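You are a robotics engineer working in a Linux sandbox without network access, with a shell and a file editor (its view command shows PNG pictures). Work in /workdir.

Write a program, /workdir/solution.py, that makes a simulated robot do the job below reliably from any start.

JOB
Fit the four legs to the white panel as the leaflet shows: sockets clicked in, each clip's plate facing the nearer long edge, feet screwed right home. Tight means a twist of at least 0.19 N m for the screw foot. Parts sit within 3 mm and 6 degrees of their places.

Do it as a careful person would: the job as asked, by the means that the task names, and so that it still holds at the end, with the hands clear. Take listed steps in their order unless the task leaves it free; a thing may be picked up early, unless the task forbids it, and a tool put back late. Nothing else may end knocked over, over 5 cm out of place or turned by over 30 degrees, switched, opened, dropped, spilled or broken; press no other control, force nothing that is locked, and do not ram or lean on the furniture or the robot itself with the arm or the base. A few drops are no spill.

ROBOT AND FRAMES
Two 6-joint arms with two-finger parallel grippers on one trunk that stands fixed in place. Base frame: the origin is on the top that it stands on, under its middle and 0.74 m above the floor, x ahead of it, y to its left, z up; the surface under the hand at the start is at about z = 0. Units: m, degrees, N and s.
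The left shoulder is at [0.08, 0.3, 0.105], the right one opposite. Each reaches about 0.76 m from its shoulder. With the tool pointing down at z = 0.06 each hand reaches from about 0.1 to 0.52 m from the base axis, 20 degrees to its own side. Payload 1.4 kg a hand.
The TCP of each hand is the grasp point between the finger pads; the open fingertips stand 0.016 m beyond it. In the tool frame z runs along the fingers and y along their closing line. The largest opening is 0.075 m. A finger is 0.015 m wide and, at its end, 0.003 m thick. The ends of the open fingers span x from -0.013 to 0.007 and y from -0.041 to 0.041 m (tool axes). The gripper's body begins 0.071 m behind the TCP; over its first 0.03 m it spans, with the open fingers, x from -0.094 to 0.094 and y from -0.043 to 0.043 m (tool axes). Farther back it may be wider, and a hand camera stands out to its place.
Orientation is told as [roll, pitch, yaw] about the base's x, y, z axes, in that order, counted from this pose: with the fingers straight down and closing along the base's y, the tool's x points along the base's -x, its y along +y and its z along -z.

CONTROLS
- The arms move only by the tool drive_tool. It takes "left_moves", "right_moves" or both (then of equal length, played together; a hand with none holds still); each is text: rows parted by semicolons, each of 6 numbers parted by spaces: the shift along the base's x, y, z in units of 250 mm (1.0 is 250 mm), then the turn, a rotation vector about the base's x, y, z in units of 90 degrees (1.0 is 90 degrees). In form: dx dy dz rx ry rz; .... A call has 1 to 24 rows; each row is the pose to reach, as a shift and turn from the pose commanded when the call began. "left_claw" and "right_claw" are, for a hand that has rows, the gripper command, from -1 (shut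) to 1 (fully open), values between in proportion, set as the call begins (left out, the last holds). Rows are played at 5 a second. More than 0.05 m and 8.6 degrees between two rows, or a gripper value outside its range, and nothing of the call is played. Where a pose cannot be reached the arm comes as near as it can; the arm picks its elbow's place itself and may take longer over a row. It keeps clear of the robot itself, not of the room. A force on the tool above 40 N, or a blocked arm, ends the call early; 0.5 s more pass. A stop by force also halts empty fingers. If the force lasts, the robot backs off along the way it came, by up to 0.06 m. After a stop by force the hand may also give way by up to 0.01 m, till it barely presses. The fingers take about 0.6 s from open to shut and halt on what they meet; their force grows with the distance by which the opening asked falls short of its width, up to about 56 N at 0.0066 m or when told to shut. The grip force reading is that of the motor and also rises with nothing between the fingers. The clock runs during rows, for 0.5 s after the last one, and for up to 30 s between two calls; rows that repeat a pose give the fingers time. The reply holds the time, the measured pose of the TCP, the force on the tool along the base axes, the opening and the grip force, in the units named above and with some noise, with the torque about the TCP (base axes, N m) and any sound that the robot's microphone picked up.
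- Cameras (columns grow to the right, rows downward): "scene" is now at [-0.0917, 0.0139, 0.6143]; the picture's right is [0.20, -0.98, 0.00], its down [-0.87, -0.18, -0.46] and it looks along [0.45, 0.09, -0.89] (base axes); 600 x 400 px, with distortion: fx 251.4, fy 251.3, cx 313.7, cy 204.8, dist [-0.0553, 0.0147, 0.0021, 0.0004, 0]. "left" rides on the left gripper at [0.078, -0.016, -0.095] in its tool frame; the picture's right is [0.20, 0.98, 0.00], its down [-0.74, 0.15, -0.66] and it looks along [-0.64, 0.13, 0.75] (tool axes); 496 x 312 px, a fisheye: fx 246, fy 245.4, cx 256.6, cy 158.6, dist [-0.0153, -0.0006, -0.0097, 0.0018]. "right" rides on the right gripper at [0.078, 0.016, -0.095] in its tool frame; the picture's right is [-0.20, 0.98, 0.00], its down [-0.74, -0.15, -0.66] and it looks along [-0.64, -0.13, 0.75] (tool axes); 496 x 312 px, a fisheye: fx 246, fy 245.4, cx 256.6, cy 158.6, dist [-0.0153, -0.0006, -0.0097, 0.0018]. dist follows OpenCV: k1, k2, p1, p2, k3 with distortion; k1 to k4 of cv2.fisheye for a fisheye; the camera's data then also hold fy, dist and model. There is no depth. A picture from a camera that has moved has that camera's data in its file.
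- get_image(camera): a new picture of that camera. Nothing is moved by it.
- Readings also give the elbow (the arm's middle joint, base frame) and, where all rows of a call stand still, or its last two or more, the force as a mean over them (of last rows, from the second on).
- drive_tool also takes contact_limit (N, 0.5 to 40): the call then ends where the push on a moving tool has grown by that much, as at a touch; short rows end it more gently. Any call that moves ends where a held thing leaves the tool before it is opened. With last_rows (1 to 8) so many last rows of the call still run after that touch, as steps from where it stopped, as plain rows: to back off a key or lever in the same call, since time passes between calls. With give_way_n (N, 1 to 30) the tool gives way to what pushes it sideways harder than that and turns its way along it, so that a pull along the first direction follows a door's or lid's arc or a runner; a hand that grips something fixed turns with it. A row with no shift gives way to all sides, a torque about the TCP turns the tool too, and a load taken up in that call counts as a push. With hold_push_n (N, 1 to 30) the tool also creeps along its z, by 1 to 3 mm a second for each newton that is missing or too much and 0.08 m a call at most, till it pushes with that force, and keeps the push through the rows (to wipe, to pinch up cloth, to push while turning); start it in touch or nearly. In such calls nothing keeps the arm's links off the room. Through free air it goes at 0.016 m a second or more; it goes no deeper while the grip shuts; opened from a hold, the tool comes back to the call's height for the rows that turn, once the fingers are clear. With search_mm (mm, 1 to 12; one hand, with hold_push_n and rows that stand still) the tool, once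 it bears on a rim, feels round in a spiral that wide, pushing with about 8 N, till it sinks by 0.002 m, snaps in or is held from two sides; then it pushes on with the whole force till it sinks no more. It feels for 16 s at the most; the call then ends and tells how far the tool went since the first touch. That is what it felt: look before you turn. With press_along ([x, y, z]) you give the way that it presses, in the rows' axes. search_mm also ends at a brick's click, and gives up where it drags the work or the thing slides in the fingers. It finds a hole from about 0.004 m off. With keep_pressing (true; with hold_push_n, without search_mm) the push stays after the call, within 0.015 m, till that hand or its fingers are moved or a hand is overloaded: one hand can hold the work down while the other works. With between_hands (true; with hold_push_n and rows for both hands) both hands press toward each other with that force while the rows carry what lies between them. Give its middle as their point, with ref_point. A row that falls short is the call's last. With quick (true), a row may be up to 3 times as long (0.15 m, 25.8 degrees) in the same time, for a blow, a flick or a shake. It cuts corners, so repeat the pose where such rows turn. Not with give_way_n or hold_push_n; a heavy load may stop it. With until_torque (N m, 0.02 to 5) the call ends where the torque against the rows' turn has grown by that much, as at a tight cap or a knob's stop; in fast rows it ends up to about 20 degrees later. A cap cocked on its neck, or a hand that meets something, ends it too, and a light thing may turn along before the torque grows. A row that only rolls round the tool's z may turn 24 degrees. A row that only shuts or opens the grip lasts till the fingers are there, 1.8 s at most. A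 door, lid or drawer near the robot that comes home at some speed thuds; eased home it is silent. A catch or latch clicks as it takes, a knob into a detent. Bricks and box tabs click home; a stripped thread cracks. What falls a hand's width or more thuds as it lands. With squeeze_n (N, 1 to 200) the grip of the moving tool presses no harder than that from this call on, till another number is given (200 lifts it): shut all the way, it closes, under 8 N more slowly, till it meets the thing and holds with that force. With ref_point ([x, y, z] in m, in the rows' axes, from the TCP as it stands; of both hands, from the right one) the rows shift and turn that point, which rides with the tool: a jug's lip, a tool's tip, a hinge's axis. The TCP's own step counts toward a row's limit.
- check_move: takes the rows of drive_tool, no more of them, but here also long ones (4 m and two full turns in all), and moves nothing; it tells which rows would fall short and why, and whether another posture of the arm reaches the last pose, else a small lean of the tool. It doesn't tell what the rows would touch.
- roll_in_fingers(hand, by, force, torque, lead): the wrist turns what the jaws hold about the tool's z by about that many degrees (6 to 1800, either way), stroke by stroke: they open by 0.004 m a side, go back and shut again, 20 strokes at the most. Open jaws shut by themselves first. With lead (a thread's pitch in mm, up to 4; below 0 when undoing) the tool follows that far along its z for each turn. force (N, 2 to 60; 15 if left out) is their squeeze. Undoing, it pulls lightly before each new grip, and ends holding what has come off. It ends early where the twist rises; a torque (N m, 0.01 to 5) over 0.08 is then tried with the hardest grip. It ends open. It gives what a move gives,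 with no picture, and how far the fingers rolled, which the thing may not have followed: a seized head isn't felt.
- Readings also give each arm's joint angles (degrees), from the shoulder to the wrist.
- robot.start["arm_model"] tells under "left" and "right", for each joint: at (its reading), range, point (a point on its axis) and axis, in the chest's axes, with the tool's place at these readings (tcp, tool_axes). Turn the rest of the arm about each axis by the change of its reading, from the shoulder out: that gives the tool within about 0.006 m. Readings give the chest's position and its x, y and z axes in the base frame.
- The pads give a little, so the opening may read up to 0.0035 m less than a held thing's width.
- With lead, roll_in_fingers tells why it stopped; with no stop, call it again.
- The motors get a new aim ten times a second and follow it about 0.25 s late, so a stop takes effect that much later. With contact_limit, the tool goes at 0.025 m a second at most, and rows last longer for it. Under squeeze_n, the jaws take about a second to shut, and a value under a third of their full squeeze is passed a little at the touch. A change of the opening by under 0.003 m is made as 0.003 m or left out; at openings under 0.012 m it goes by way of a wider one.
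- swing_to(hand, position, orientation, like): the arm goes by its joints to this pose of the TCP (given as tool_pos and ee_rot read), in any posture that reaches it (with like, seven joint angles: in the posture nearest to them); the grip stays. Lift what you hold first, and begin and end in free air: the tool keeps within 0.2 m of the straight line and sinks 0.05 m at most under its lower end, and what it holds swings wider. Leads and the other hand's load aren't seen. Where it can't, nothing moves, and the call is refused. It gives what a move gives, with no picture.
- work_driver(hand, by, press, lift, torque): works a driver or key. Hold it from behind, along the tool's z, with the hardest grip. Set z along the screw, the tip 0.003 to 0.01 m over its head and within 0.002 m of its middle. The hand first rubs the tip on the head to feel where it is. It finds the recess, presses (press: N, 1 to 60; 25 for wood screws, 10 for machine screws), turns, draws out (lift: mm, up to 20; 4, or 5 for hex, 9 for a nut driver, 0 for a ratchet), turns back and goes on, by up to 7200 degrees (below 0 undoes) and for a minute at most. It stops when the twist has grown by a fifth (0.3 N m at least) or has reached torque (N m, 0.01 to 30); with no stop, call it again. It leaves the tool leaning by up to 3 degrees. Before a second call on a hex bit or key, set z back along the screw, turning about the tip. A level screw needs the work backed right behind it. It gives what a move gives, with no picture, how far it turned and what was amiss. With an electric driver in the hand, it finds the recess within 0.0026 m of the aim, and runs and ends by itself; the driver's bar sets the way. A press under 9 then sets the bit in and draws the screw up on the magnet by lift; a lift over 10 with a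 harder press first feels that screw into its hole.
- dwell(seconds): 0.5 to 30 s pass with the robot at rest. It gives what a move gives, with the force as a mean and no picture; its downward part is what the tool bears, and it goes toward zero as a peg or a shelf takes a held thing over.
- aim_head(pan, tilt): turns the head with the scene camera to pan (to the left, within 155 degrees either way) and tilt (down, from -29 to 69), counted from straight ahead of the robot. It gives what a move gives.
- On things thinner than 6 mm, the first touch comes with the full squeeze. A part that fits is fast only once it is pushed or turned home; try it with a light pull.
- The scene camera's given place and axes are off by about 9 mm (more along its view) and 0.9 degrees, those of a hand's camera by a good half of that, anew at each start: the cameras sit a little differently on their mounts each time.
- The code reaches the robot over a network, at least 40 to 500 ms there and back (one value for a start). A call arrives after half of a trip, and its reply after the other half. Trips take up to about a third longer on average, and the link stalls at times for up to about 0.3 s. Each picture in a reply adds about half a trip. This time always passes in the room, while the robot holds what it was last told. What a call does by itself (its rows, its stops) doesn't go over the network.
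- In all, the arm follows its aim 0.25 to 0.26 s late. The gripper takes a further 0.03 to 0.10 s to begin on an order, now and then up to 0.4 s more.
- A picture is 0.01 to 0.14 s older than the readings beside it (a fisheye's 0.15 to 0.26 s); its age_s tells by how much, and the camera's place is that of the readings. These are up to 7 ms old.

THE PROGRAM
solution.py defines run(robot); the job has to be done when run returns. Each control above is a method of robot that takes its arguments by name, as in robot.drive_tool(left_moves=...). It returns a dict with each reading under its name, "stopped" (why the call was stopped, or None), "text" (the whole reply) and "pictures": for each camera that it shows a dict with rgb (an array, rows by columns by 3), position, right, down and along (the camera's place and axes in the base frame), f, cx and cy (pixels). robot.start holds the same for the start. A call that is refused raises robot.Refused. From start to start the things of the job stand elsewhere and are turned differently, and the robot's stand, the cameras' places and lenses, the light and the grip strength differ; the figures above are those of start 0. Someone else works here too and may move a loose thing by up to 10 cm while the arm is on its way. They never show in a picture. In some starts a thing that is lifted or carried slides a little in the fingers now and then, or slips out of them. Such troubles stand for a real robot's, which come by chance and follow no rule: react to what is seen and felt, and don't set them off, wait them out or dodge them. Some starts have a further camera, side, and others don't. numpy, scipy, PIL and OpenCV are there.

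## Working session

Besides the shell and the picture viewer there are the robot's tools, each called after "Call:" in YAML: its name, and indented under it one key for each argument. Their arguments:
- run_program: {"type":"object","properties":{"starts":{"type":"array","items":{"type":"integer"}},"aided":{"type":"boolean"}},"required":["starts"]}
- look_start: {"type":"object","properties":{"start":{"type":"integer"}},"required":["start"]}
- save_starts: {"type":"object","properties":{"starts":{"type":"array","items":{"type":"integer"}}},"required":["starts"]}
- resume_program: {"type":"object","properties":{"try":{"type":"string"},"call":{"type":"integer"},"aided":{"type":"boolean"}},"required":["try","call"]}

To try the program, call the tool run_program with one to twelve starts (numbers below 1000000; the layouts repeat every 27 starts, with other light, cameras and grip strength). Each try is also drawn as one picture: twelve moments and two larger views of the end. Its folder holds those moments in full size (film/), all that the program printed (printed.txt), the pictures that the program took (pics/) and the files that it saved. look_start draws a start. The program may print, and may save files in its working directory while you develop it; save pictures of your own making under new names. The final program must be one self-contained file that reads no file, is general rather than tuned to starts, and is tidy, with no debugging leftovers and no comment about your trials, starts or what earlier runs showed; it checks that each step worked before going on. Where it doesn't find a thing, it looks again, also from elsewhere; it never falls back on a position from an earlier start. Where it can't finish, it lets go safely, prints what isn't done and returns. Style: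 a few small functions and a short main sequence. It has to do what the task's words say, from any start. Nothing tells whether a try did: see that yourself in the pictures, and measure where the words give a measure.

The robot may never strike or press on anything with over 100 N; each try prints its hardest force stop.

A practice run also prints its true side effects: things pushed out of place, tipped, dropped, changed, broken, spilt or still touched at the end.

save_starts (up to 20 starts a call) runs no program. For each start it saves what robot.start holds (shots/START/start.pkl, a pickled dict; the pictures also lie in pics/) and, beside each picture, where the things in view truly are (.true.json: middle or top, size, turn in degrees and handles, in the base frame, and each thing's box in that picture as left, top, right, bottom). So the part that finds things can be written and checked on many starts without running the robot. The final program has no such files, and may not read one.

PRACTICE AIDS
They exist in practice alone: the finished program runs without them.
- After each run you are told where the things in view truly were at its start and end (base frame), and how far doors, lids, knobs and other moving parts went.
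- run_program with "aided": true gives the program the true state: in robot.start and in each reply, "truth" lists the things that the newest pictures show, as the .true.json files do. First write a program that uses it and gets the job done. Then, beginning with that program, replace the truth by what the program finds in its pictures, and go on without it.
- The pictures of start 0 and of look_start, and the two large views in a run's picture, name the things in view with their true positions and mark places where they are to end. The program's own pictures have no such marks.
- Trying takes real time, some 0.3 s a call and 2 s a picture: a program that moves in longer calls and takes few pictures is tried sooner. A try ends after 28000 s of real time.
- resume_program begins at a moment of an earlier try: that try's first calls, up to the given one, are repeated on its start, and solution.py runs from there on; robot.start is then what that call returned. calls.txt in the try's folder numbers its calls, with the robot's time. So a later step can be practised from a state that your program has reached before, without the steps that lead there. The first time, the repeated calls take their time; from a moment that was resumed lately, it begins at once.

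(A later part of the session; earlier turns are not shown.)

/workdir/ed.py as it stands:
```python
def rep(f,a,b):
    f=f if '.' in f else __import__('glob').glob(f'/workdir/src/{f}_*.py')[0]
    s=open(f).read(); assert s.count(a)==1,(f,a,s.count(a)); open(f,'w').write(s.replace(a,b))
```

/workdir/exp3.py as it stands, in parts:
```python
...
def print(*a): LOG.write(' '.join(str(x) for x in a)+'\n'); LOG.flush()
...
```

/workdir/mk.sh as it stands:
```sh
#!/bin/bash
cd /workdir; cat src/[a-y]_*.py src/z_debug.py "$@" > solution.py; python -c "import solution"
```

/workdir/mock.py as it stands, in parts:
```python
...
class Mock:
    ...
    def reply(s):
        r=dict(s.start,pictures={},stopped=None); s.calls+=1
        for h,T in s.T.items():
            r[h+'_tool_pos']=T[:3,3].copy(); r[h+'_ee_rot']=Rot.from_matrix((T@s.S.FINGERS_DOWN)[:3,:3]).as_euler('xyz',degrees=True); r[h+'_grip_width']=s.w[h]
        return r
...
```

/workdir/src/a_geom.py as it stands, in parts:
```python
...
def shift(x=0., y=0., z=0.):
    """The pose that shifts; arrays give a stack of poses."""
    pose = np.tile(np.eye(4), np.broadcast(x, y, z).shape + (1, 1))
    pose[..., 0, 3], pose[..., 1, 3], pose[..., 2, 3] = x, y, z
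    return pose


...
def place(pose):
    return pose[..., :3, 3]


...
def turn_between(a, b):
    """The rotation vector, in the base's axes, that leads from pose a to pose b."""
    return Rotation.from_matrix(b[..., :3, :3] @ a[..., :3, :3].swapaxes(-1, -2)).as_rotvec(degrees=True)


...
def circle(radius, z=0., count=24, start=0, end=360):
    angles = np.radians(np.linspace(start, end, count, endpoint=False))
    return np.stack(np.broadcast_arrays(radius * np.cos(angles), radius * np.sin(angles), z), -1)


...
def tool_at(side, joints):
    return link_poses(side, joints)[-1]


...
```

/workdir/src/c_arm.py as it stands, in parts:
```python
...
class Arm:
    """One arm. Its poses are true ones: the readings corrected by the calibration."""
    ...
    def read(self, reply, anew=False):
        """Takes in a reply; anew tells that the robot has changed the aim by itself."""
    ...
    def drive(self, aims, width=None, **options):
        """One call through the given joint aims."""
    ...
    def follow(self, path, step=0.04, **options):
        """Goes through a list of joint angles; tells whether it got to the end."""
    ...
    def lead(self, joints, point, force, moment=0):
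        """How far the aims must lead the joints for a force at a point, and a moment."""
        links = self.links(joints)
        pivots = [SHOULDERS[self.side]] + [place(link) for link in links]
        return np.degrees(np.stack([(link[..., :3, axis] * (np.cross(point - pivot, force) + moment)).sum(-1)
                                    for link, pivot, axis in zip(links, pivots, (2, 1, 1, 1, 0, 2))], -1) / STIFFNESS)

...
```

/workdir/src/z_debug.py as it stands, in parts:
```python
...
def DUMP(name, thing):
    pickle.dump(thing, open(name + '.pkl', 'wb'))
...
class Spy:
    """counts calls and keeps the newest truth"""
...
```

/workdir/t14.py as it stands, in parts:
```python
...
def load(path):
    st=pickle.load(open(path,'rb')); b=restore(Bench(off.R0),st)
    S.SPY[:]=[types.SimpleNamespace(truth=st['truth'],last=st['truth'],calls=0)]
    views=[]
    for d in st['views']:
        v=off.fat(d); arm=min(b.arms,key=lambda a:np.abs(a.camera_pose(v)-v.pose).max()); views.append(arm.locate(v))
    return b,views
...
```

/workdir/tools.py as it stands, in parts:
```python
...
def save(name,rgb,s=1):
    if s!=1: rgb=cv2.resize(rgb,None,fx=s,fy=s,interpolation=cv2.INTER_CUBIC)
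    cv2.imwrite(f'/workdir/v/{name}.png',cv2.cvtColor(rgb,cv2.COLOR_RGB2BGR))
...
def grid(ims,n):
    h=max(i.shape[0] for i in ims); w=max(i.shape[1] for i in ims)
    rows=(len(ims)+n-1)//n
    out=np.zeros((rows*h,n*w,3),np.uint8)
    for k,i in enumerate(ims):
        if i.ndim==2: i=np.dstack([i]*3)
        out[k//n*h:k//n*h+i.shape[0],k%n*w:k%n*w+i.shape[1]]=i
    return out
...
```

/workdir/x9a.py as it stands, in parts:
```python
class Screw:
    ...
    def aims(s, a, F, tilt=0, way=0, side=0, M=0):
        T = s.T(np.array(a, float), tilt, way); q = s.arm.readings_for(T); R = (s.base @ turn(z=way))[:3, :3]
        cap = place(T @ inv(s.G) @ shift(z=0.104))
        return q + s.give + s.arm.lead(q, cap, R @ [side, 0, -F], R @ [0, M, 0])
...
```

```bash
cd /workdir; cut -c1-190 runs/025_start12/log.txt | head -150
```

```text
150 move socket leg 0 risk 1.459 left [0.2735 0.4964 0.0348] direct
151       trail right [-0.9 -0.3 -0.2  1.  -0.6 -1.1] [-49. -20. 100.  79.   1.   1.]
152   grasp lean 10 risk 1.459
153       trail left [-0.5  0.   0.5  0.1 -0.4 -0.3] [ 42.   2. 102.  67.  -0.   1.]
155   look 0.7604 [0.273 0.496 0.036] tilt 1 | ok off [8 1 2] tilt 0 yaw -90
155   grasp lean 10 risk 1.515
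156       trail left [-0.2  0.2  0.2  0.1  0.1  0. ] [ 43.   3. 105.  64.  -0.   1.]
158   look 0.748 [0.274 0.496 0.036] tilt 1 | ok off [9 1 2] tilt 0 yaw -90
158   grasp lean 10 risk 1.501
159       trail left [-0.3 -0.1  0.9 -0.4  0.1 -0. ] [ 43.   4. 108.  60.  -0.   1.]
161   look 0.7566 [0.274 0.496 0.036] tilt 0 | ok off [9 1 2] tilt 0 yaw -90
161   grasp lean 10 risk 1.518
166   shut [-0.3 -0.2 -1.4] 38.3
172   load 0.6328 [-0.5  1.   0. ] [ 0.1 -0.6 -0. ] 38.3 [0.273 0.497 0.081] tilt 1 | ok off [8 2 2] tilt 0 yaw -91
172   carry risk 1.888
173       trail left [-0.4  0.7 -1.   0.3 -0.3  0.1] [-23.  25.  81.  67.   1.   1.]
177   load 0.6605 [ 0.7 -0.4  0.1] [ 0.   0.1 -0. ] 38.3 [0.407 0.147 0.057] tilt 0 | ok off [ 6 -2 -1] tilt 0 yaw -156
177   mouth 0.418 [ 0.   0.9 -1.4]
186     push 10 [-1.7  0.8 11.6] [-0.6  0.6 11.2]
187     push 18 [-1.9  0.9 11. ] [ 1.3 -0.1 19.3]
189     eased [-1.5  0.7 12.1] [ 0.6 -0.2  3.2]
189    hop [0. 0.] False [-1.5  0.7 -0.4] [ 0.6 -0.2  3.2]
198     push 10 [-2.   0.9 11.7] [-2.1  0.4  8.9]
199     push 18 [-2.4  1.1 11.2] [-1.   1.  16.6]
201     eased [-2.1  0.9 12.2] [-0.7  0.3  3. ]
201    hop [0.3 0. ] False [-1.8  0.9 -0.3] [-0.7  0.3  3. ]
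210     push 10 [0.1 0.  6.4] [-0.6  0.2  7.1]
211     push 18 [-0.2  0.1  4. ] [ 0.6  0.  16.8]
212 !! drive_tool  heard: snap
212     push 24 [-0.4  0.3 -1.4] [ 0.9  1.1 22.3]
214     eased [ 0.3 -0.   0.2] [1.  0.6 5.1]
214    hop [0.3 0. ] True [  0.7  -0.1 -12.3] [1.  0.6 5.1]
214   seated [-0.1  0.1  0.2] [1.  0.6 5.1]
223   fitted 0.758 [ 0.1  0.2 -0.8] [0.  0.8 0. ] [0.41  0.148 0.025] tilt 1 | ok off [ 5 -2 -1] tilt 0 yaw -156
223 move socket leg 1 risk 1.529 left [0.2746 0.6469 0.0369] direct
224   grasp lean 15 risk 1.529
225       trail left [ 0.1  0.6 -0.6  0.3  0.1  0.2] [59. 22. 77. 68.  4. 17.]
227   look 0.752 [0.275 0.645 0.037] tilt 0 | ok off [10  0  3] tilt 0 yaw -90
227   grasp lean 15 risk 1.548
228       trail left [-0.1  0.3  0.6 -0.6  0.3 -0.2] [59. 23. 81. 64.  4. 17.]
230   look 0.7573 [0.275 0.646 0.037] tilt 0 | ok off [10  0  3] tilt 0 yaw -90
230   grasp lean 15 risk 1.579
231       trail left [-0.2  0.6  0.5 -0.6  0.4 -0.2] [59. 24. 83. 60.  4. 17.]
233   look 0.7411 [0.275 0.646 0.037] tilt 0 | ok off [10  0  3] tilt 0 yaw -90
233   grasp lean 15 risk 1.633
238   shut [-0.5  0.6 -0.8] 38.3
244   load 0.5819 [0.1 1.2 0.5] [-0.3  0.2  0.1] 38.3 [0.273 0.647 0.083] tilt 1 | ok off [10  1  3] tilt 0 yaw -90
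244   carry risk 1.546
245       trail left [-0.2  0.5  0.5 -0.3 -0.2  0. ] [ 9. 14. 95. 57.  4. 12.]
249   load 0.6238 [ 0.2 -0.  -0.1] [-0.1 -0.7  0. ] 38.3 [0.412 0.347 0.059] tilt 1 | ok off [8 0 1] tilt 1 yaw -136
249   mouth 0.3496 [ 0.7  2.  -0.8]
257     push 10 [-1.6  0.3  8.6] [0.3 0.9 7.4]
258     push 18 [-2.   0.3  5. ] [ 0.6  0.2 15.1]
259 !! drive_tool  heard: snap
259     push 24 [-2.   0.2  0.6] [ 0.5 -0.7 20.3]
261     eased [-0.8  0.5  1.8] [ 1.1 -1.5  4.5]
261    hop [0. 0.] True [ -1.2   0.4 -10.7] [ 1.1 -1.5  4.5]
261   seated [0.4 0.1 1.8] [ 1.1 -1.5  4.5]
270   fitted 0.7651 [0.6 1.6 1.3] [-0.9 -0.6 -0. ] [0.413 0.35  0.027] tilt 1 | ok off [8 0 0] tilt 2 yaw -138
270 move socket leg 2 risk 1.841 left [0.3736 0.7287 0.0379] direct
271   grasp lean 25 risk 1.841
272       trail left [ 0.1 -0.   0.7 -0.5 -0.5 -0.2] [55. 41. 50. 66.  2.  3.]
274   look 0.7318 [0.373 0.727 0.037] tilt 0 | ok off [10  0  3] tilt 0 yaw 23
274   grasp lean 25 risk 1.836
275       trail left [-0.1 -0.6  0.3 -0.3 -0.2 -0.2] [54. 41. 57. 60.  1.  3.]
277   look 0.7278 [0.373 0.726 0.037] tilt 0 | ok off [10  0  3] tilt 0 yaw 23
277   grasp lean 25 risk 1.847
278       trail left [-0.1  0.5  0.6 -0.7 -0.3 -0.4] [54. 42. 57. 57.  1.  3.]
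280   look 0.7367 [0.373 0.726 0.036] tilt 0 | ok off [10 -1  2] tilt 0 yaw 23
280   grasp lean 25 risk 1.902
289   shut [ 0.7 -0.6  2.1] 38.9
295   load 0.6865 [-1.   0.8 -0.8] [ 0.3 -0.3 -0.1] 38.9 [0.374 0.727 0.084] tilt 1 | ok off [10  0  2] tilt 1 yaw 23
295   carry risk 1.249
296       trail left [ 0.3 -0.1  0.8 -1.1  0.   0.2] [-35. -17. 127.  47.   1.  -1.]
300   load 0.642 [ 0.8 -0.1  0.3] [ 0.1 -0.1 -0. ] 38.9 [0.27  0.148 0.059] tilt 0 | ok off [ 6 -1  0] tilt 1 yaw -63
300   mouth 0.3189 [0.2 0.4 0.3]
310     push 10 [ 0.4 -0.2  5.7] [ 1.4 -1.5  7.1]
311     push 18 [-0.4  1.1  3. ] [ 1.8 -0.8 15.8]
312 !! drive_tool  heard: snap
312     push 24 [-1.5  2.3 -2.9] [ 1.8 -1.3 16.6]
314     eased [ 1.2 -0.1  0.4] [ 1.2 -0.3  0.6]
314    hop [0. 0.] True [  1.3   0.2 -12.1] [ 1.2 -0.3  0.6]
314   seated [-0.  -0.3  0.4] [ 1.2 -0.3  0.6]
323   fitted 0.7748 [0.7 0.3 1. ] [0.7 0.2 0. ] [0.271 0.149 0.026] tilt 1 | ok off [ 6 -1  0] tilt 1 yaw -63
323 move socket leg 3 risk 4.24 left [0.4309 0.5418 0.0165] direct
324   grasp lean 40 risk 4.24
325       trail left [ 0.1  0.4  0.5 -0.1 -0.2  0.4] [29. 39. 55. 78. -3. 20.]
327   look 0.6739 [0.424 0.54  0.023] tilt 35 | ok off [10 -2  1] tilt 35 yaw 130
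327   grasp lean 40 risk 4.404
328       trail left [-0.1 -0.4  0.2  0.1 -0.6 -0.3] [28. 39. 61. 74. -8. 14.]
330   look 0.6638 [0.423 0.542 0.024] tilt 35 | ok off [9 0 2] tilt 35 yaw 130
330   grasp lean 40 risk 4.313
331       trail left [-0.1 -0.  -0.3  0.4 -0.5 -0.4] [ 28.  39.  65.  69. -10.  12.]
333   look 0.6401 [0.423 0.542 0.023] tilt 35 | ok off [9 0 1] tilt 35 yaw 130
333   grasp lean 40 risk 3.998
344   shut [5.4 2.7 3.2] 38.6
350   load 0.511 [-5.   1.   3.3] [ 0.6 -1.9 -0.5] 38.6 [0.426 0.546 0.07 ] tilt 33 | ok off [9 1 0] tilt 33 yaw 129
350   carry risk 0.9962
351       trail left [-0.1  0.4  0.6 -0.4  0.  -0.5] [  1. -38. 142.  45. -21. -28.]
355   load 0.4967 [-1.  -0.4  0.3] [-0.2  0.2  0.2] 38.6 [0.273 0.348 0.057] tilt 0 | ok off [9 1 2] tilt 1 yaw 148
355   mouth 0.3377 [-0.7  0.9  2.6]
364     push 10 [-0.6 -0.4  6.4] [2.8 2.4 5.4]
365     push 18 [-3.1  0.1  0.8] [ 4.1  1.  11.1]
366     push 24 [-3.2  0.1  0.3] [ 2.4  1.3 12. ]
367     push 30 [-3.2  0.1  0.3] [ 2.9  1.2 12.2]
368     push 35 [-3.2  0.1  0.3] [ 2.7  1.8 11. ]
369     push 38 [-3.   0.1  0.4] [ 3.1  0.  12. ]
370 !! drive_tool  heard: snap
371 !! drive_tool stopped in row 2 (left hand): the force on the tool passed its limit at 45 N (the readings are from after the stop); the commanded pose is now the measured one
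371     eased [ 3.6  3.3 -2.6] [ 0.1  0.  -1.6]
371    hop [0. 0.] False [  4.1   4.6 -14.8] [ 0.1  0.  -1.6]
374 !! drive_tool  heard: pop
380     push 10 [1.4 1.3 4.2] [4.5 2.3 4.1]
381     push 18 [-0.2  1.3 -2.7] [ 1.1  1.  12.1]
382     push 24 [-0.2  1.3 -2.7] [ 1.8  1.5 11.3]
383     push 30 [-0.2  1.3 -2.7] [ 2.7  2.5 12. ]
384     push 35 [-0.2  1.3 -2.7] [ 2.2  2.4 11.4]
385     push 38 [-0.2  1.3 -2.7] [ 2.8  1.6 12.5]
386 !! drive_tool  heard: snap
387 !! drive_tool stopped in row 2 (left hand): the force on the tool passed its limit at 52 N (the readings are from after the stop); the commanded pose is now the measured one
387     eased [ 5.3  4.7 -3.8] [-1.4 -0.7  2.2]
387    hop [0. 0.] False [  4.5   5.4 -16.3] [-1.4 -0.7  2.2]
390 !! drive_tool  heard: pop
397     push 10 [ 0.6 -0.8  5.5] [ 0.1 -0.8 10.7]
398     push 18 [-1.2 -1.5  3.7] [ 0.4  1.  19.7]
399     push 24 [-1.3 -1.5  3.7] [-0.1  0.1 18.7]
400     push 30 [-1.3 -1.5  3.7] [-0.6  0.4 18.1]
401     push 35 [-1.3 -1.5  3.7] [-0.3 -0.5 18.3]
402     push 38 [-1.3 -1.5  3.7] [-0.2 -0.5 18.5]
403 !! drive_tool stopped in row 4 (left hand): the force on the tool passed its limit at 40 N (the readings are from after the stop); the commanded pose is now the measured one
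404     eased [12.6  8.  -1. ] [-2.4 -0.5  6.6]
404    hop [0. 0.] False [ 13.5   9.4 -13. ] [-2.4 -0.5  6.6]
415     push 10 [-1.5 -1.8  3.4] [-1.8  0.5 12.7]
416     push 18 [-3.6 -2.1  1.6] [-0.9  1.1 19.3]
417     push 24 [-4.4 -2.1 -0. ] [-2.4  0.6 22.5]
418     push 30 [-4.4 -2.1 -0. ] [-1.7 -0.4 20.9]
419     push 35 [-4.4 -2.1 -0. ] [-0.8  0.2 20.6]
420     push 38 [-4.4 -2.1 -0. ] [-1.1 -0.4 21.4]
422     eased [78.4 10.1  7.6] [-0.3 -0.4  0.2]
422    hop [0. 0.] False [89.1 13.1 -0.5] [-0.3 -0.4  0.2]
423 !! drive_tool stopped in row 3 (left hand): the force on the tool passed its limit at 72 N (the readings are from after the stop); the commanded pose is now the measured one
445     push 10 [-5.3 -1.8  2.4] [ 1.5 -0.6  7.4]
446     push 18 [-8.1 -1.8 -0.1] [ 2.9 -0.4 12.9]
447     push 24 [-8.1 -1.7 -0.2] [ 1.8 -0.9 12.5]
448     push 30 [-8.1 -1.7 -0.2] [ 3.   0.5 12.7]
449     push 35 [-8.1 -1.7 -0.2] [ 2.3  0.5 12.9]
450     push 38 [-8.1 -1.7 -0.2] [ 1.8 -0.1 13.1]
452     eased [86.4 15.1 17.4] [ 0.6 -0.5  0.5]
452    hop [0. 0.] False [99.4 19.4 10.8] [ 0.6 -0.5  0.5]
453 !! drive_tool stopped in row 4 (left hand): the force on the tool passed its limit at 40 N (the readings are from after the stop); the commanded pose is now the measured one
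```

```bash
cd /workdir; ls -la --time-style=full-iso runs/025_start12/shot_* | awk '{print $7,$9}' | cut -c1-8,19- ; cat > x14.py <<'E'
def run(robot):
    r = Spy(robot); print(robot.start['text'])
    arm = Arm(r, 'left'); J = arm.joints.copy()
    for f in 5, 10, 15, 20, 25, 30, 35:
        aim = J + arm.lead(J, place(arm.tool @ shift(0.02, 0, 0.03)), [0, 0, -f])
        start, poses = tool_at('left', arm.aim), tool_at('left', np.array([aim]))
        rows = np.hstack([(place(poses) - place(start)) / 0.25, turn_between(start, poses) / 90])
        print(f, aim.round(1), place(poses), robot.check_move(left_moves=' '.join('%.5f' % v for v in rows[0]))['text'])
E
./mk.sh x14.py
```

```text
00:09:56 runs/025_start12/shot_161_pick.pkl
00:10:06 runs/025_start12/shot_172_load.pkl
00:10:13 runs/025_start12/shot_177_load.pkl
00:11:08 runs/025_start12/shot_223_fitted0.pkl
00:11:17 runs/025_start12/shot_233_pick.pkl
00:11:29 runs/025_start12/shot_244_load.pkl
00:11:37 runs/025_start12/shot_249_load.pkl
00:12:04 runs/025_start12/shot_270_fitted1.pkl
00:12:14 runs/025_start12/shot_280_pick.pkl
00:12:26 runs/025_start12/shot_295_load.pkl
00:12:35 runs/025_start12/shot_300_load.pkl
00:13:04 runs/025_start12/shot_323_fitted2.pkl
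00:13:15 runs/025_start12/shot_333_pick.pkl
00:13:33 runs/025_start12/shot_350_load.pkl
00:13:41 runs/025_start12/shot_355_load.pkl
```

Call:
resume_program:
  try: "025_start12"
  call: 367
  aided: true

```text
start 12: the program ran to its end; ended at 464 s after 7 calls; force stops 0; side effects: legs socket1 is still touched; picture: runs/026_start12/film.png
truly, at the start (base frame, m): leg tube middle [0.449, 0.416, 0.048], turned -33.0 degrees; plinth clip middle [0.259, 0.005, 0.035], turned -90.0 degrees; plinth clip middle [0.286, -0.074, 0.039], turned -51.0 degrees; leg tube middle [0.201, 0.629, 0.048], turned 20.0 degrees; plinth clip middle [0.365, -0.084, 0.035], turned 99.0 degrees; leg tube middle [0.014, 0.474, 0.048], turned -21.0 degrees; plinth clip middle [0.259, -0.22, 0.035], turned -90.0 degrees; leg socket middle [0.265, 0.495, 0.034], turned -90.0 degrees; screw foot middle [0.142, 0.07, 0.019], turned 170.0 degrees; leg socket middle [0.414, 0.542, 0.022], turned 130.0 degrees; screw foot middle [0.437, 0.036, 0.019], turned 38.0 degrees; leg socket middle [0.265, 0.645, 0.034], turned -90.0 degrees; screw foot middle [0.172, -0.235, 0.019], turned -4.0 degrees; leg socket middle [0.363, 0.727, 0.034], turned 23.0 degrees; screw foot middle [0.402, -0.272, 0.02], turned 138.0 degrees; leaflet middle [0.608, 0.209, 0.133], turned -84.0 degrees
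truly, at the end (base frame, m): leg tube middle [0.449, 0.416, 0.048], turned -33.0 degrees; plinth clip middle [0.259, 0.005, 0.035], turned -90.0 degrees; leg tube middle [0.185, 0.393, 0.048], turned 39.0 degrees; plinth clip middle [0.286, -0.074, 0.039], turned -51.0 degrees; leg tube middle [0.201, 0.629, 0.048], turned 20.0 degrees; plinth clip middle [0.365, -0.084, 0.035], turned 99.0 degrees; leg tube middle [0.014, 0.474, 0.048], turned -21.0 degrees; plinth clip middle [0.259, -0.22, 0.035], turned -90.0 degrees; leg socket middle [0.405, 0.15, 0.026], turned -156.0 degrees; screw foot middle [0.142, 0.07, 0.019], turned 170.0 degrees; leg socket middle [0.264, 0.349, 0.031], turned 148.0 degrees; screw foot middle [0.437, 0.036, 0.019], turned 38.0 degrees; leg socket middle [0.405, 0.35, 0.027], turned -138.0 degrees; screw foot middle [0.172, -0.235, 0.019], turned -4.0 degrees; leg socket middle [0.265, 0.15, 0.027], turned -63.0 degrees; screw foot middle [0.402, -0.272, 0.02], turned 138.0 degrees
ft hand out of reach, approached as far as the arm can: row 1 (row 1: the arm would meet the robot's body; short by 0.009 m and 2.0 degrees)
right_tool_pos: [0.1924, -0.4544, 0.2121]
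right_ee_rot: [0.0, -20.2, -50.2]
right_wrist_force: [-0.5, -0.1, 0.1]
right_torque: [0.0, -0.01, -0.03]
right_grip_width: 0.0751
right_gripper_force: 0.0
right_joint angles: [-49.3, -19.9, 0.0, 100.5, 79.3, 90.3, 0.9]
right_elbow: [0.014, -0.247, 0.3529]
left joints allow a turn about the tool's z of: [0.0, -60.0]
chest position: [-0.0001, 0.0, 0.1049]
chest axes: [[1.0, 0.0, 0.0001], [0.0, 1.0, 0.0001], [-0.0001, -0.0001, 1.0]]
head pan, tilt: [14.9, 57.9]
5 [  1.1 -37.2 153.4  37.1 -20.2 -29.1] [[0.2383 0.3407 0.0315]] left hand would fall short: row 1 (row 1: the arm would meet the robot's body; short by 0.021 m and 5.0 degrees; no clear posture reaches the last pose from here; it does with the tool turned by [-8.0, 13.0, 2.0] degrees about the base axes)
10 [  1.1 -36.5 154.6  39.7 -19.1 -29.2] [[0.2211 0.3374 0.0199]] left hand would fall short: row 1 (row 1: the arm would meet the robot's body; short by 0.042 m and 10.0 degrees; no clear posture reaches the last pose from here; it does with the tool turned by [4.0, 14.0, 4.0] degrees about the base axes)
15 [  1.1 -35.9 155.8  42.3 -18.1 -29.2] [[0.2032 0.3341 0.0097]] left hand would fall short: row 1 (row 1: the arm would meet the robot's body; short by 0.062 m and 14.0 degrees; no clear posture reaches the last pose from here; it does with the tool turned by [-15.0, 25.0, 6.0] degrees about the base axes)
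20 [  1.1 -35.3 157.   44.9 -17.1 -29.2] [[0.1847 0.3307 0.001 ]] left hand would fall short: row 1 (row 1: the arm would meet the robot's body; short by 0.083 m and 18.0 degrees; no clear posture reaches the last pose from here)
25 [  1.1 -34.6 158.2  47.5 -16.  -29.3] [[ 0.1659  0.3274 -0.0061]] left hand would fall short: row 1 (row 1: the arm would meet the robot's body; short by 0.103 m and 23.0 degrees; no clear posture reaches the last pose from here)
30 [  1.1 -34.  159.4  50.1 -15.  -29.3] [[ 0.1467  0.324  -0.0117]] left hand would fall short: row 1 (row 1: the arm would meet the robot's body; short by 0.123 m and 27.0 degrees; no clear posture reaches the last pose from here)
35 [  1.1 -33.4 160.6  52.7 -14.  -29.3] [[ 0.1274  0.3206 -0.0157]] left hand would fall short: row 1 (row 1: the arm would meet the robot's body; short by 0.142 m and 32.0 degrees; no clear posture reaches the last pose from here)
```

```bash
cd /workdir; cat runs/026_start12/printed.txt | cut -c1-400
```

```text
t: 462.2
left_tool_pos: [0.2547, 0.344, 0.0446]
left_ee_rot: [1.4, -37.0, 35.7]
left_wrist_force: [2.2, 1.6, 11.2]
left_torque: [0.12, -0.25, -0.01]
left_grip_width: 0.0386
left_gripper_force: 50.2
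left_joint angles: [-1.2, -37.8, 0.0, 152.2, 34.5, 111.1, 29.0]
left_elbow: [-0.082, 0.297, 0.314]
left hand out of reach, approached as far as the arm can: row 1 (row 1: the arm would meet the robot's body; short by 0.009 m and 2.0 degrees)
right_tool_pos: [0.1924, -0.4544, 0.2121]
right_ee_rot: [0.0, -20.2, -50.2]
right_wrist_force: [-0.5, -0.1, 0.1]
right_torque: [0.0, -0.01, -0.03]
right_grip_width: 0.0751
right_gripper_force: 0.0
right_joint angles: [-49.3, -19.9, 0.0, 100.5, 79.3, 90.3, 0.9]
right_elbow: [0.014, -0.247, 0.3529]
left joints allow a turn about the tool's z of: [0.0, -60.0]
chest position: [-0.0001, 0.0, 0.1049]
chest axes: [[1.0, 0.0, 0.0001], [0.0, 1.0, 0.0001], [-0.0001, -0.0001, 1.0]]
head pan, tilt: [14.9, 57.9]
5 [  1.1 -37.2 153.4  37.1 -20.2 -29.1] [[0.2383 0.3407 0.0315]] left hand would fall short: row 1 (row 1: the arm would meet the robot's body; short by 0.021 m and 5.0 degrees; no clear posture reaches the last pose from here; it does with the tool turned by [-8.0, 13.0, 2.0] degrees about the base axes)
10 [  1.1 -36.5 154.6  39.7 -19.1 -29.2] [[0.2211 0.3374 0.0199]] left hand would fall short: row 1 (row 1: the arm would meet the robot's body; short by 0.042 m and 10.0 degrees; no clear posture reaches the last pose from here; it does with the tool turned by [4.0, 14.0, 4.0] degrees about the base axes)
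15 [  1.1 -35.9 155.8  42.3 -18.1 -29.2] [[0.2032 0.3341 0.0097]] left hand would fall short: row 1 (row 1: the arm would meet the robot's body; short by 0.062 m and 14.0 degrees; no clear posture reaches the last pose from here; it does with the tool turned by [-15.0, 25.0, 6.0] degrees about the base axes)
20 [  1.1 -35.3 157.   44.9 -17.1 -29.2] [[0.1847 0.3307 0.001 ]] left hand would fall short: row 1 (row 1: the arm would meet the robot's body; short by 0.083 m and 18.0 degrees; no clear posture reaches the last pose from here)
25 [  1.1 -34.6 158.2  47.5 -16.  -29.3] [[ 0.1659  0.3274 -0.0061]] left hand would fall short: row 1 (row 1: the arm would meet the robot's body; short by 0.103 m and 23.0 degrees; no clear posture reaches the last pose from here)
30 [  1.1 -34.  159.4  50.1 -15.  -29.3] [[ 0.1467  0.324  -0.0117]] left hand would fall short: row 1 (row 1: the arm would meet the robot's body; short by 0.123 m and 27.0 degrees; no clear posture reaches the last pose from here)
35 [  1.1 -33.4 160.6  52.7 -14.  -29.3] [[ 0.1274  0.3206 -0.0157]] left hand would fall short: row 1 (row 1: the arm would meet the robot's body; short by 0.142 m and 32.0 degrees; no clear posture reaches the last pose from here)
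```

```bash
cd /workdir; cat > x15.py <<'E'
def run(robot):
    r = Spy(robot); arm = Arm(r, 'left'); rng = np.random.default_rng(0); out = []
    Q = np.array([-23, 10, 95, 55, 5, 5.]); arm.follow([Q]); arm.drive([Q])
    def go(tag, aims):
        q = arm.joints; arm.drive(aims); out.append((tag, q, np.array(aims), arm.joints, arm.force, arm.torque, arm.reply['t']))
    for k in range(60): go('step', [arm.joints + rng.uniform(-1.3, 1.3, 6)])
    for k in range(4): go('wait', [arm.aim] * 3)
    for amp, n in (1.0, 8), (0.8, 12), (1.2, 12), (1.0, 20):
        for k in range(5):
            T = Q + rng.uniform(-0.7, 0.7, 6)
            go('dither %.1f %d' % (amp, n), [T + amp * (-1) ** i * (1 - i / n) for i in range(n + 1)])
    for k in range(12):
        d = rng.uniform(-1.5, 1.5, 6); go('ramp', list(np.linspace(arm.aim, arm.joints + d, 7)[1:]))
    DUMP('fric', out)
    # re-anchoring by swing_to
    arm.follow([Q]); arm.drive([Q + 3]); q = arm.joints; rep = arm.reply
    try:
        rep = robot.swing_to(hand='left', position=list(rep['left_tool_pos']), orientation=list(rep['left_ee_rot'])); print(rep['text'][:600]); arm.read(rep, anew=True); print((arm.joints - q).round(2))
        for s in 2, -2: arm.drive([q + s]); arm.drive([q + s]); print(s, (arm.aim - arm.joints).round(2))
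    except robot.Refused as e: print('refused', e)
    # self-collision samples
    arm.follow([Q]); S = []; start = tool_at('left', arm.aim)
    J = rng.uniform([-70, -55, 115, 10, -50, -110], [70, -5, 172, 86, 50, 110], (4000, 6)); T = tool_at('left', J); J = J[(place(T)[:, 2] > -0.03) & (place(T)[:, 2] < 0.16)][:150]
    for q in J:
        P = tool_at('left', q); row = np.r_[(place(P) - place(start)) / 0.25, turn_between(start, P) / 90]
        S.append((q, robot.check_move(left_moves=' '.join('%.5f' % v for v in row))['text']))
    DUMP('selfs', S)
E
./mk.sh x15.py
```

```text
(no output)
```

Call:
run_program:
  starts: [12,5]
  aided: true

```text
start 12: the program crashed; ended at 69 s after 67 calls; force stops 0; side effects: none; picture: runs/027_start12/film.png
truly, at the start (base frame, m): leg tube middle [0.449, 0.416, 0.048], turned -33.0 degrees; plinth clip middle [0.259, 0.005, 0.035], turned -90.0 degrees; plinth clip middle [0.286, -0.074, 0.039], turned -51.0 degrees; leg tube middle [0.201, 0.629, 0.048], turned 20.0 degrees; plinth clip middle [0.365, -0.084, 0.035], turned 99.0 degrees; leg tube middle [0.014, 0.474, 0.048], turned -21.0 degrees; plinth clip middle [0.259, -0.22, 0.035], turned -90.0 degrees; leg socket middle [0.265, 0.495, 0.034], turned -90.0 degrees; screw foot middle [0.142, 0.07, 0.019], turned 170.0 degrees; leg socket middle [0.414, 0.542, 0.022], turned 130.0 degrees; screw foot middle [0.437, 0.036, 0.019], turned 38.0 degrees; leg socket middle [0.265, 0.645, 0.034], turned -90.0 degrees; screw foot middle [0.172, -0.235, 0.019], turned -4.0 degrees; leg socket middle [0.363, 0.727, 0.034], turned 23.0 degrees; screw foot middle [0.402, -0.272, 0.02], turned 138.0 degrees; leaflet middle [0.608, 0.209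, 0.133], turned -84.0 degrees
truly, at the end (base frame, m): leg tube middle [0.449, 0.416, 0.048], turned -33.0 degrees; plinth clip middle [0.259, 0.005, 0.035], turned -90.0 degrees; plinth clip middle [0.286, -0.074, 0.039], turned -51.0 degrees; leg tube middle [0.201, 0.629, 0.048], turned 20.0 degrees; plinth clip middle [0.365, -0.084, 0.035], turned 99.0 degrees; leg tube middle [0.014, 0.474, 0.048], turned -21.0 degrees; plinth clip middle [0.259, -0.22, 0.035], turned -90.0 degrees; leg socket middle [0.265, 0.495, 0.034], turned -90.0 degrees; screw foot middle [0.142, 0.07, 0.019], turned 170.0 degrees; leg socket middle [0.414, 0.542, 0.022], turned 130.0 degrees; screw foot middle [0.437, 0.036, 0.019], turned 38.0 degrees; leg socket middle [0.265, 0.645, 0.034], turned -90.0 degrees; screw foot middle [0.172, -0.235, 0.019], turned -4.0 degrees; leg socket middle [0.363, 0.727, 0.034], turned 23.0 degrees; screw foot middle [0.402, -0.272, 0.02], turned 138.0 degrees; leaflet middle [0.608, 0.209, 0.133], turned -84.0 degrees
Traceback (most recent call last):
  File "solution.py", line 1261, in run
    go('dither %.1f %d' % (amp, n), [T + amp * (-1) ** i * (1 - i / n) for i in range(n + 1)])
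    ~~^^^^^^^^^^^^^^^^^^^^^^^^^^^^^^^^^^^^^^^^^^^^^^^^^^^^^^^^^^^^^^^^^^^^^^^^^^^^^^^^^^^^^^^^
  File "solution.py", line 1255, in go
    q = arm.joints; arm.drive(aims); out.append((tag, q, np.array(aims), arm.joints, arm.force, arm.torque, arm.reply['t']))
                    ~~~~~~~~~^^^^^^
  File "solution.py", line 267, in drive
    return self.read(self.robot.drive_tool(**options))
                     ~~~~~~~~~~~~~~~~~~~~~^^^^^^^^^^^
  File "solution.py", line 1223, in f
    s.calls += 1; r = getattr(s.r, k)(**a); s.note(r)
                      ~~~~~~~~~~~~~~~^^^^^
Refused: row 1 steps farther than a row can; nothing moved

start 5: the program crashed; ended at 54 s after 67 calls; force stops 0; side effects: none; picture: runs/027_start5/film.png
truly, at the start (base frame, m): leg tube middle [0.362, 0.613, 0.048], turned 151.0 degrees; plinth clip middle [0.254, -0.146, 0.035], turned -83.0 degrees; leg tube middle [-0.018, 0.365, 0.048], turned 134.0 degrees; plinth clip middle [0.208, -0.217, 0.035], turned -86.0 degrees; leg tube middle [0.401, 0.313, 0.048], turned -42.0 degrees; plinth clip middle [0.209, -0.295, 0.035], turned -90.0 degrees; leg tube middle [0.06, 0.537, 0.048], turned 78.0 degrees; plinth clip middle [0.209, -0.37, 0.035], turned -90.0 degrees; leg socket middle [0.231, 0.291, 0.022], turned -171.0 degrees; screw foot middle [0.147, -0.005, 0.019], turned 135.0 degrees; leg socket middle [0.215, 0.42, 0.034], turned -90.0 degrees; screw foot middle [0.421, -0.09, 0.019], turned -72.0 degrees; leg socket middle [0.215, 0.495, 0.034], turned -90.0 degrees; screw foot middle [0.334, -0.439, 0.019], turned 38.0 degrees; leg socket middle [0.392, 0.537, 0.02], turned -44.0 degrees; screw foot middle [0.224, -0.494, 0.019], turned -84.0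 degrees
truly, at the end (base frame, m): leg tube middle [0.362, 0.613, 0.048], turned 151.0 degrees; plinth clip middle [0.254, -0.146, 0.035], turned -83.0 degrees; leg tube middle [-0.018, 0.365, 0.048], turned 134.0 degrees; plinth clip middle [0.208, -0.217, 0.035], turned -86.0 degrees; leg tube middle [0.461, 0.245, 0.016], turned -176.0 degrees; plinth clip middle [0.209, -0.295, 0.035], turned -90.0 degrees; leg tube middle [0.06, 0.537, 0.048], turned 78.0 degrees; plinth clip middle [0.209, -0.37, 0.035], turned -90.0 degrees; leg socket middle [0.231, 0.291, 0.022], turned -171.0 degrees; screw foot middle [0.147, -0.005, 0.019], turned 135.0 degrees; leg socket middle [0.215, 0.42, 0.034], turned -90.0 degrees; screw foot middle [0.421, -0.09, 0.019], turned -72.0 degrees; leg socket middle [0.215, 0.495, 0.034], turned -90.0 degrees; screw foot middle [0.334, -0.439, 0.019], turned 38.0 degrees; leg socket middle [0.392, 0.537, 0.02], turned -44.0 degrees; screw foot middle [0.224, -0.494, 0.019], turned -84.0 degrees
Traceback (most recent call last):
  File "solution.py", line 1261, in run
    go('dither %.1f %d' % (amp, n), [T + amp * (-1) ** i * (1 - i / n) for i in range(n + 1)])
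    ~~^^^^^^^^^^^^^^^^^^^^^^^^^^^^^^^^^^^^^^^^^^^^^^^^^^^^^^^^^^^^^^^^^^^^^^^^^^^^^^^^^^^^^^^^
  File "solution.py", line 1255, in go
    q = arm.joints; arm.drive(aims); out.append((tag, q, np.array(aims), arm.joints, arm.force, arm.torque, arm.reply['t']))
                    ~~~~~~~~~^^^^^^
  File "solution.py", line 267, in drive
    return self.read(self.robot.drive_tool(**options))
                     ~~~~~~~~~~~~~~~~~~~~~^^^^^^^^^^^
  File "solution.py", line 1223, in f
    s.calls += 1; r = getattr(s.r, k)(**a); s.note(r)
                      ~~~~~~~~~~~~~~~^^^^^
Refused: row 1 steps farther than a row can; nothing moved
```

```bash
cd /workdir; ls -d runs/02[6-9]*; cat runs/027_start12/printed.txt | cut -c1-300
```

```text
runs/026_start12
runs/027_start12
runs/027_start5
Traceback (most recent call last):
  File "solution.py", line 1261, in run
    go('dither %.1f %d' % (amp, n), [T + amp * (-1) ** i * (1 - i / n) for i in range(n + 1)])
    ~~^^^^^^^^^^^^^^^^^^^^^^^^^^^^^^^^^^^^^^^^^^^^^^^^^^^^^^^^^^^^^^^^^^^^^^^^^^^^^^^^^^^^^^^^
  File "solution.py", line 1255, in go
    q = arm.joints; arm.drive(aims); out.append((tag, q, np.array(aims), arm.joints, arm.force, arm.torque, arm.reply['t']))
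                    ~~~~~~~~~^^^^^^
  File "solution.py", line 267, in drive
    return self.read(self.robot.drive_tool(**options))
                     ~~~~~~~~~~~~~~~~~~~~~^^^^^^^^^^^
  File "solution.py", line 1223, in f
    s.calls += 1; r = getattr(s.r, k)(**a); s.note(r)
                      ~~~~~~~~~~~~~~~^^^^^
Refused: row 1 steps farther than a row can; nothing moved
```

```bash
cd /workdir; python - <<'E'
from ed import rep
rep('x15.py',"go('step', [arm.joints + rng.uniform(-1.3, 1.3, 6)])","go('step', [arm.joints + (rng.uniform(-1.3, 1.3, 6) + 0.25 * (Q - arm.joints)).clip(-1.5, 1.5)])")
rep('x15.py',"    for amp, n in","    arm.follow([Q])\n    for amp, n in")
rep('x15.py',"d = rng.uniform(-1.5, 1.5, 6);","d = rng.uniform(-1.5, 1.5, 6) + 0.25 * (Q - arm.joints);")
rep('x15.py',"[-23, 10, 95, 55, 5, 5.]","[-33, 5, 100, 55, 5, 5.]")
E
./mk.sh x15.py
```

```text
(no output)
```

Call:
run_program:
  starts: [12,17]
  aided: true

```text
start 12: the program crashed; ended at 167 s after 101 calls; force stops 0; side effects: none; picture: runs/028_start12/film.png
truly, at the start (base frame, m): leg tube middle [0.449, 0.416, 0.048], turned -33.0 degrees; plinth clip middle [0.259, 0.005, 0.035], turned -90.0 degrees; plinth clip middle [0.286, -0.074, 0.039], turned -51.0 degrees; leg tube middle [0.201, 0.629, 0.048], turned 20.0 degrees; plinth clip middle [0.365, -0.084, 0.035], turned 99.0 degrees; leg tube middle [0.014, 0.474, 0.048], turned -21.0 degrees; plinth clip middle [0.259, -0.22, 0.035], turned -90.0 degrees; leg socket middle [0.265, 0.495, 0.034], turned -90.0 degrees; screw foot middle [0.142, 0.07, 0.019], turned 170.0 degrees; leg socket middle [0.414, 0.542, 0.022], turned 130.0 degrees; screw foot middle [0.437, 0.036, 0.019],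 turned 38.0 degrees; leg socket middle [0.265, 0.645, 0.034], turned -90.0 degrees; screw foot middle [0.172, -0.235, 0.019], turned -4.0 degrees; leg socket middle [0.363, 0.727, 0.034], turned 23.0 degrees; screw foot middle [0.402, -0.272, 0.02], turned 138.0 degrees; leaflet middle [0.608, 0.209, 0.133], turned -84.0 degrees
truly, at the end (base frame, m): leg tube middle [0.449, 0.416, 0.048], turned -33.0 degrees; plinth clip middle [0.259, 0.005, 0.035], turned -90.0 degrees; plinth clip middle [0.286, -0.074, 0.039], turned -51.0 degrees; leg tube middle [0.201, 0.629, 0.048], turned 20.0 degrees; plinth clip middle [0.365, -0.084, 0.035], turned 99.0 degrees; leg tube middle [0.014, 0.474, 0.048], turned -21.0 degrees; plinth clip middle [0.259, -0.22, 0.035], turned -90.0 degrees; leg socket middle [0.265, 0.495, 0.034], turned -90.0 degrees; screw foot middle [0.142, 0.07, 0.019], turned 170.0 degrees; leg socket middle [0.414, 0.542, 0.022], turned 130.0 degrees; screw foot middle [0.437, 0.036, 0.019], turned 38.0 degrees; leg socket middle [0.265, 0.645, 0.034], turned -90.0 degrees; screw foot middle [0.172, -0.235, 0.019], turned -4.0 degrees; leg socket middle [0.363, 0.727, 0.034], turned 23.0 degrees; screw foot middle [0.402, -0.272, 0.02], turned 138.0 degrees; leaflet middle [0.608, 0.209, 0.133], turned -84.0 degrees
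Traceback (most recent call last):
  File "solution.py", line 1267, in run
    arm.follow([Q]); arm.drive([Q + 3]); q = arm.joints; rep = arm.reply
                     ~~~~~~~~~^^^^^^^^^
  File "solution.py", line 267, in drive
    return self.read(self.robot.drive_tool(**options))
                     ~~~~~~~~~~~~~~~~~~~~~^^^^^^^^^^^
  File "solution.py", line 1223, in f
    s.calls += 1; r = getattr(s.r, k)(**a); s.note(r)
                      ~~~~~~~~~~~~~~~^^^^^
Refused: row 1 steps farther than a row can; nothing moved

start 17: the program crashed; ended at 148 s after 101 calls; force stops 0; side effects: none; picture: runs/028_start17/film.png
truly, at the start (base frame, m): leg tube middle [0.476, 0.363, 0.048], turned 44.0 degrees; plinth clip middle [0.259, -0.145, 0.035], turned -90.0 degrees; leg tube middle [0.073, 0.506, 0.048], turned -152.0 degrees; plinth clip middle [0.262, -0.221, 0.035], turned -88.0 degrees; leg tube middle [0.514, 0.519, 0.048], turned -113.0 degrees; plinth clip middle [0.261, -0.294, 0.035], turned -93.0 degrees; leg tube middle [0.411, 0.464, 0.048], turned 156.0 degrees; plinth clip middle [0.259, -0.37, 0.035], turned -90.0 degrees; leg socket middle [0.196, 0.331, 0.02], turned 39.0 degrees; screw foot middle [0.43, -0.176, 0.019], turned 26.0 degrees; leg socket middle [0.205, 0.417, 0.022], turned -118.0 degrees; screw foot middle [0.424, -0.34, 0.019], turned 76.0 degrees; leg socket middle [0.265, 0.495, 0.034], turned -90.0 degrees; screw foot middle [0.148, -0.085, 0.019], turned 98.0 degrees; screw foot middle [0.154, -0.248, 0.019], turned -148.0 degrees; leaflet middle [0.642, 0.066, 0.133], turned -72.0 degrees
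truly, at the end (base frame, m): leg tube middle [0.476, 0.363, 0.048], turned 44.0 degrees; plinth clip middle [0.259, -0.145, 0.035], turned -90.0 degrees; leg tube middle [0.073, 0.506, 0.048], turned -152.0 degrees; plinth clip middle [0.262, -0.221, 0.035], turned -88.0 degrees; leg tube middle [0.514, 0.519, 0.048], turned -113.0 degrees; plinth clip middle [0.261, -0.294, 0.035], turned -93.0 degrees; leg tube middle [0.411, 0.464, 0.048], turned 156.0 degrees; plinth clip middle [0.259, -0.37, 0.035], turned -90.0 degrees; leg socket middle [0.196, 0.331, 0.02], turned 39.0 degrees; screw foot middle [0.43, -0.176, 0.019], turned 26.0 degrees; leg socket middle [0.205, 0.417, 0.022], turned -118.0 degrees; screw foot middle [0.424, -0.34, 0.019], turned 76.0 degrees; leg socket middle [0.265, 0.495, 0.034], turned -90.0 degrees; screw foot middle [0.148, -0.085, 0.019], turned 98.0 degrees; screw foot middle [0.154, -0.248, 0.019], turned -148.0 degrees; leaflet middle [0.642, 0.066, 0.133], turned -72.0 degrees
Traceback (most recent call last):
  File "solution.py", line 1267, in run
    arm.follow([Q]); arm.drive([Q + 3]); q = arm.joints; rep = arm.reply
                     ~~~~~~~~~^^^^^^^^^
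  File "solution.py", line 267, in drive
    return self.read(self.robot.drive_tool(**options))
                     ~~~~~~~~~~~~~~~~~~~~~^^^^^^^^^^^
  File "solution.py", line 1223, in f
    s.calls += 1; r = getattr(s.r, k)(**a); s.note(r)
                      ~~~~~~~~~~~~~~~^^^^^
Refused: row 1 steps farther than a row can; nothing moved
```

```bash
cd /workdir; cat runs/028_start12/printed.txt | cut -c1-300; cat > t18.py <<'E'
import pickle,numpy as np,cv2,tools
np.set_printoptions(precision=2,suppress=True,linewidth=200)
ims=[]
for r in '028_start12','028_start17':
    D=pickle.load(open(f'runs/{r}/fric.pkl','rb'))
    for j in range(6):
        im=np.full((240,240,3),255,np.uint8); f=lambda x,y:(int(120+x*75),int(120-y*75))
        for g in -1,-0.5,0,0.5,1: cv2.line(im,f(g,-2),f(g,2),(220,220,220)); cv2.line(im,f(-2,g),f(2,g),(220,220,220))
        for tag,q,aims,q1,*_ in D:
            if tag in('step','ramp'): cv2.circle(im,f(aims[-1][j]-q[j],q1[j]-q[j]),2,(0,0,0) if tag=='step' else (255,0,0),-1)
        ims.append(im)
    for tag in sorted({d[0] for d in D}):
        if tag.startswith('d'): E=np.array([d[3]-d[2][-1] for d in D if d[0]==tag]); print(r,tag,E.mean(0),E.std(0))
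    print([ (d[3]-d[1]).round(2) for d in D if d[0]=='wait'])
tools.save('a',tools.grid(ims,6))
E
python t18.py
```

```text
Traceback (most recent call last):
  File "solution.py", line 1267, in run
    arm.follow([Q]); arm.drive([Q + 3]); q = arm.joints; rep = arm.reply
                     ~~~~~~~~~^^^^^^^^^
  File "solution.py", line 267, in drive
    return self.read(self.robot.drive_tool(**options))
                     ~~~~~~~~~~~~~~~~~~~~~^^^^^^^^^^^
  File "solution.py", line 1223, in f
    s.calls += 1; r = getattr(s.r, k)(**a); s.note(r)
                      ~~~~~~~~~~~~~~~^^^^^
Refused: row 1 steps farther than a row can; nothing moved
028_start12 dither 0.8 12 [-0.03  0.12  0.14 -0.1  -0.04 -0.06] [0.15 0.16 0.17 0.12 0.08 0.15]
028_start12 dither 1.0 20 [-0.03  0.01  0.15 -0.02 -0.   -0.12] [0.06 0.19 0.22 0.15 0.05 0.09]
028_start12 dither 1.0 8 [-0.02  0.12  0.09  0.    0.01 -0.19] [0.11 0.1  0.14 0.12 0.08 0.12]
028_start12 dither 1.2 12 [-0.01  0.03  0.21 -0.05 -0.   -0.09] [0.12 0.09 0.17 0.13 0.1  0.17]
[array([-0.  , -0.05,  0.03,  0.02, -0.  , -0.  ]), array([0., 0., 0., 0., 0., 0.]), array([ 0.  , -0.  , -0.02,  0.02,  0.  ,  0.  ]), array([-0.02,  0.01, -0.01,  0.  , -0.  , -0.01])]
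028_start17 dither 0.8 12 [-0.    0.12  0.05  0.08 -0.06 -0.03] [0.05 0.15 0.07 0.06 0.1  0.1 ]
028_start17 dither 1.0 20 [-0.01  0.09 -0.01  0.11  0.   -0.04] [0.04 0.1  0.06 0.09 0.07 0.09]
028_start17 dither 1.0 8 [-0.08  0.13  0.01  0.09 -0.08 -0.05] [0.12 0.08 0.12 0.14 0.1  0.14]
028_start17 dither 1.2 12 [-0.05  0.08 -0.01  0.03 -0.07 -0.02] [0.08 0.11 0.13 0.16 0.06 0.07]
[array([ 0.  ,  0.06, -0.08,  0.12, -0.01,  0.  ]), array([ 0.  , -0.  , -0.02,  0.02,  0.  ,  0.  ]), array([-0.01, -0.07,  0.09, -0.11,  0.04,  0.09]), array([-0.01, -0.02,  0.02, -0.  , -0.  , -0.01])]
```

View /workdir/v/a.png

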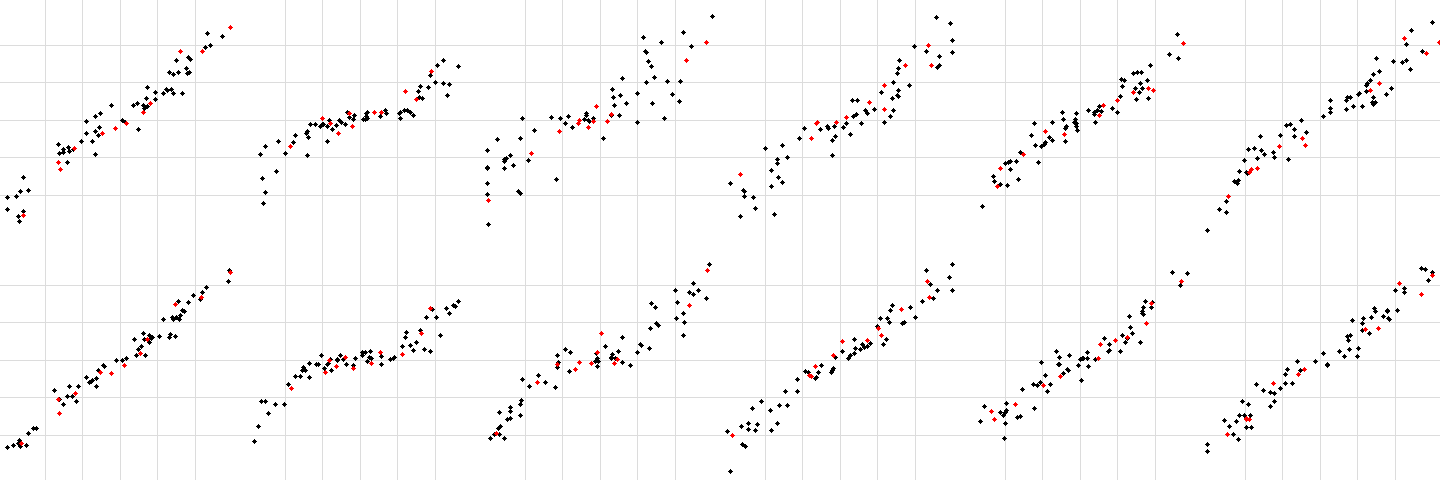

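```bash
cd /workdir; python - <<'E'
s=open('x15.py').read(); a=s.index("    for k in range(60)"); b=s.index("    # re-anch")
s=s[:a]+s[b:]; s=s.replace("arm.drive([Q + 3])","arm.follow([Q + 3])").replace("[:150]","[:260]")
open('x15.py','w').write(s)
E
./mk.sh x15.py
```

```text
(no output)
```

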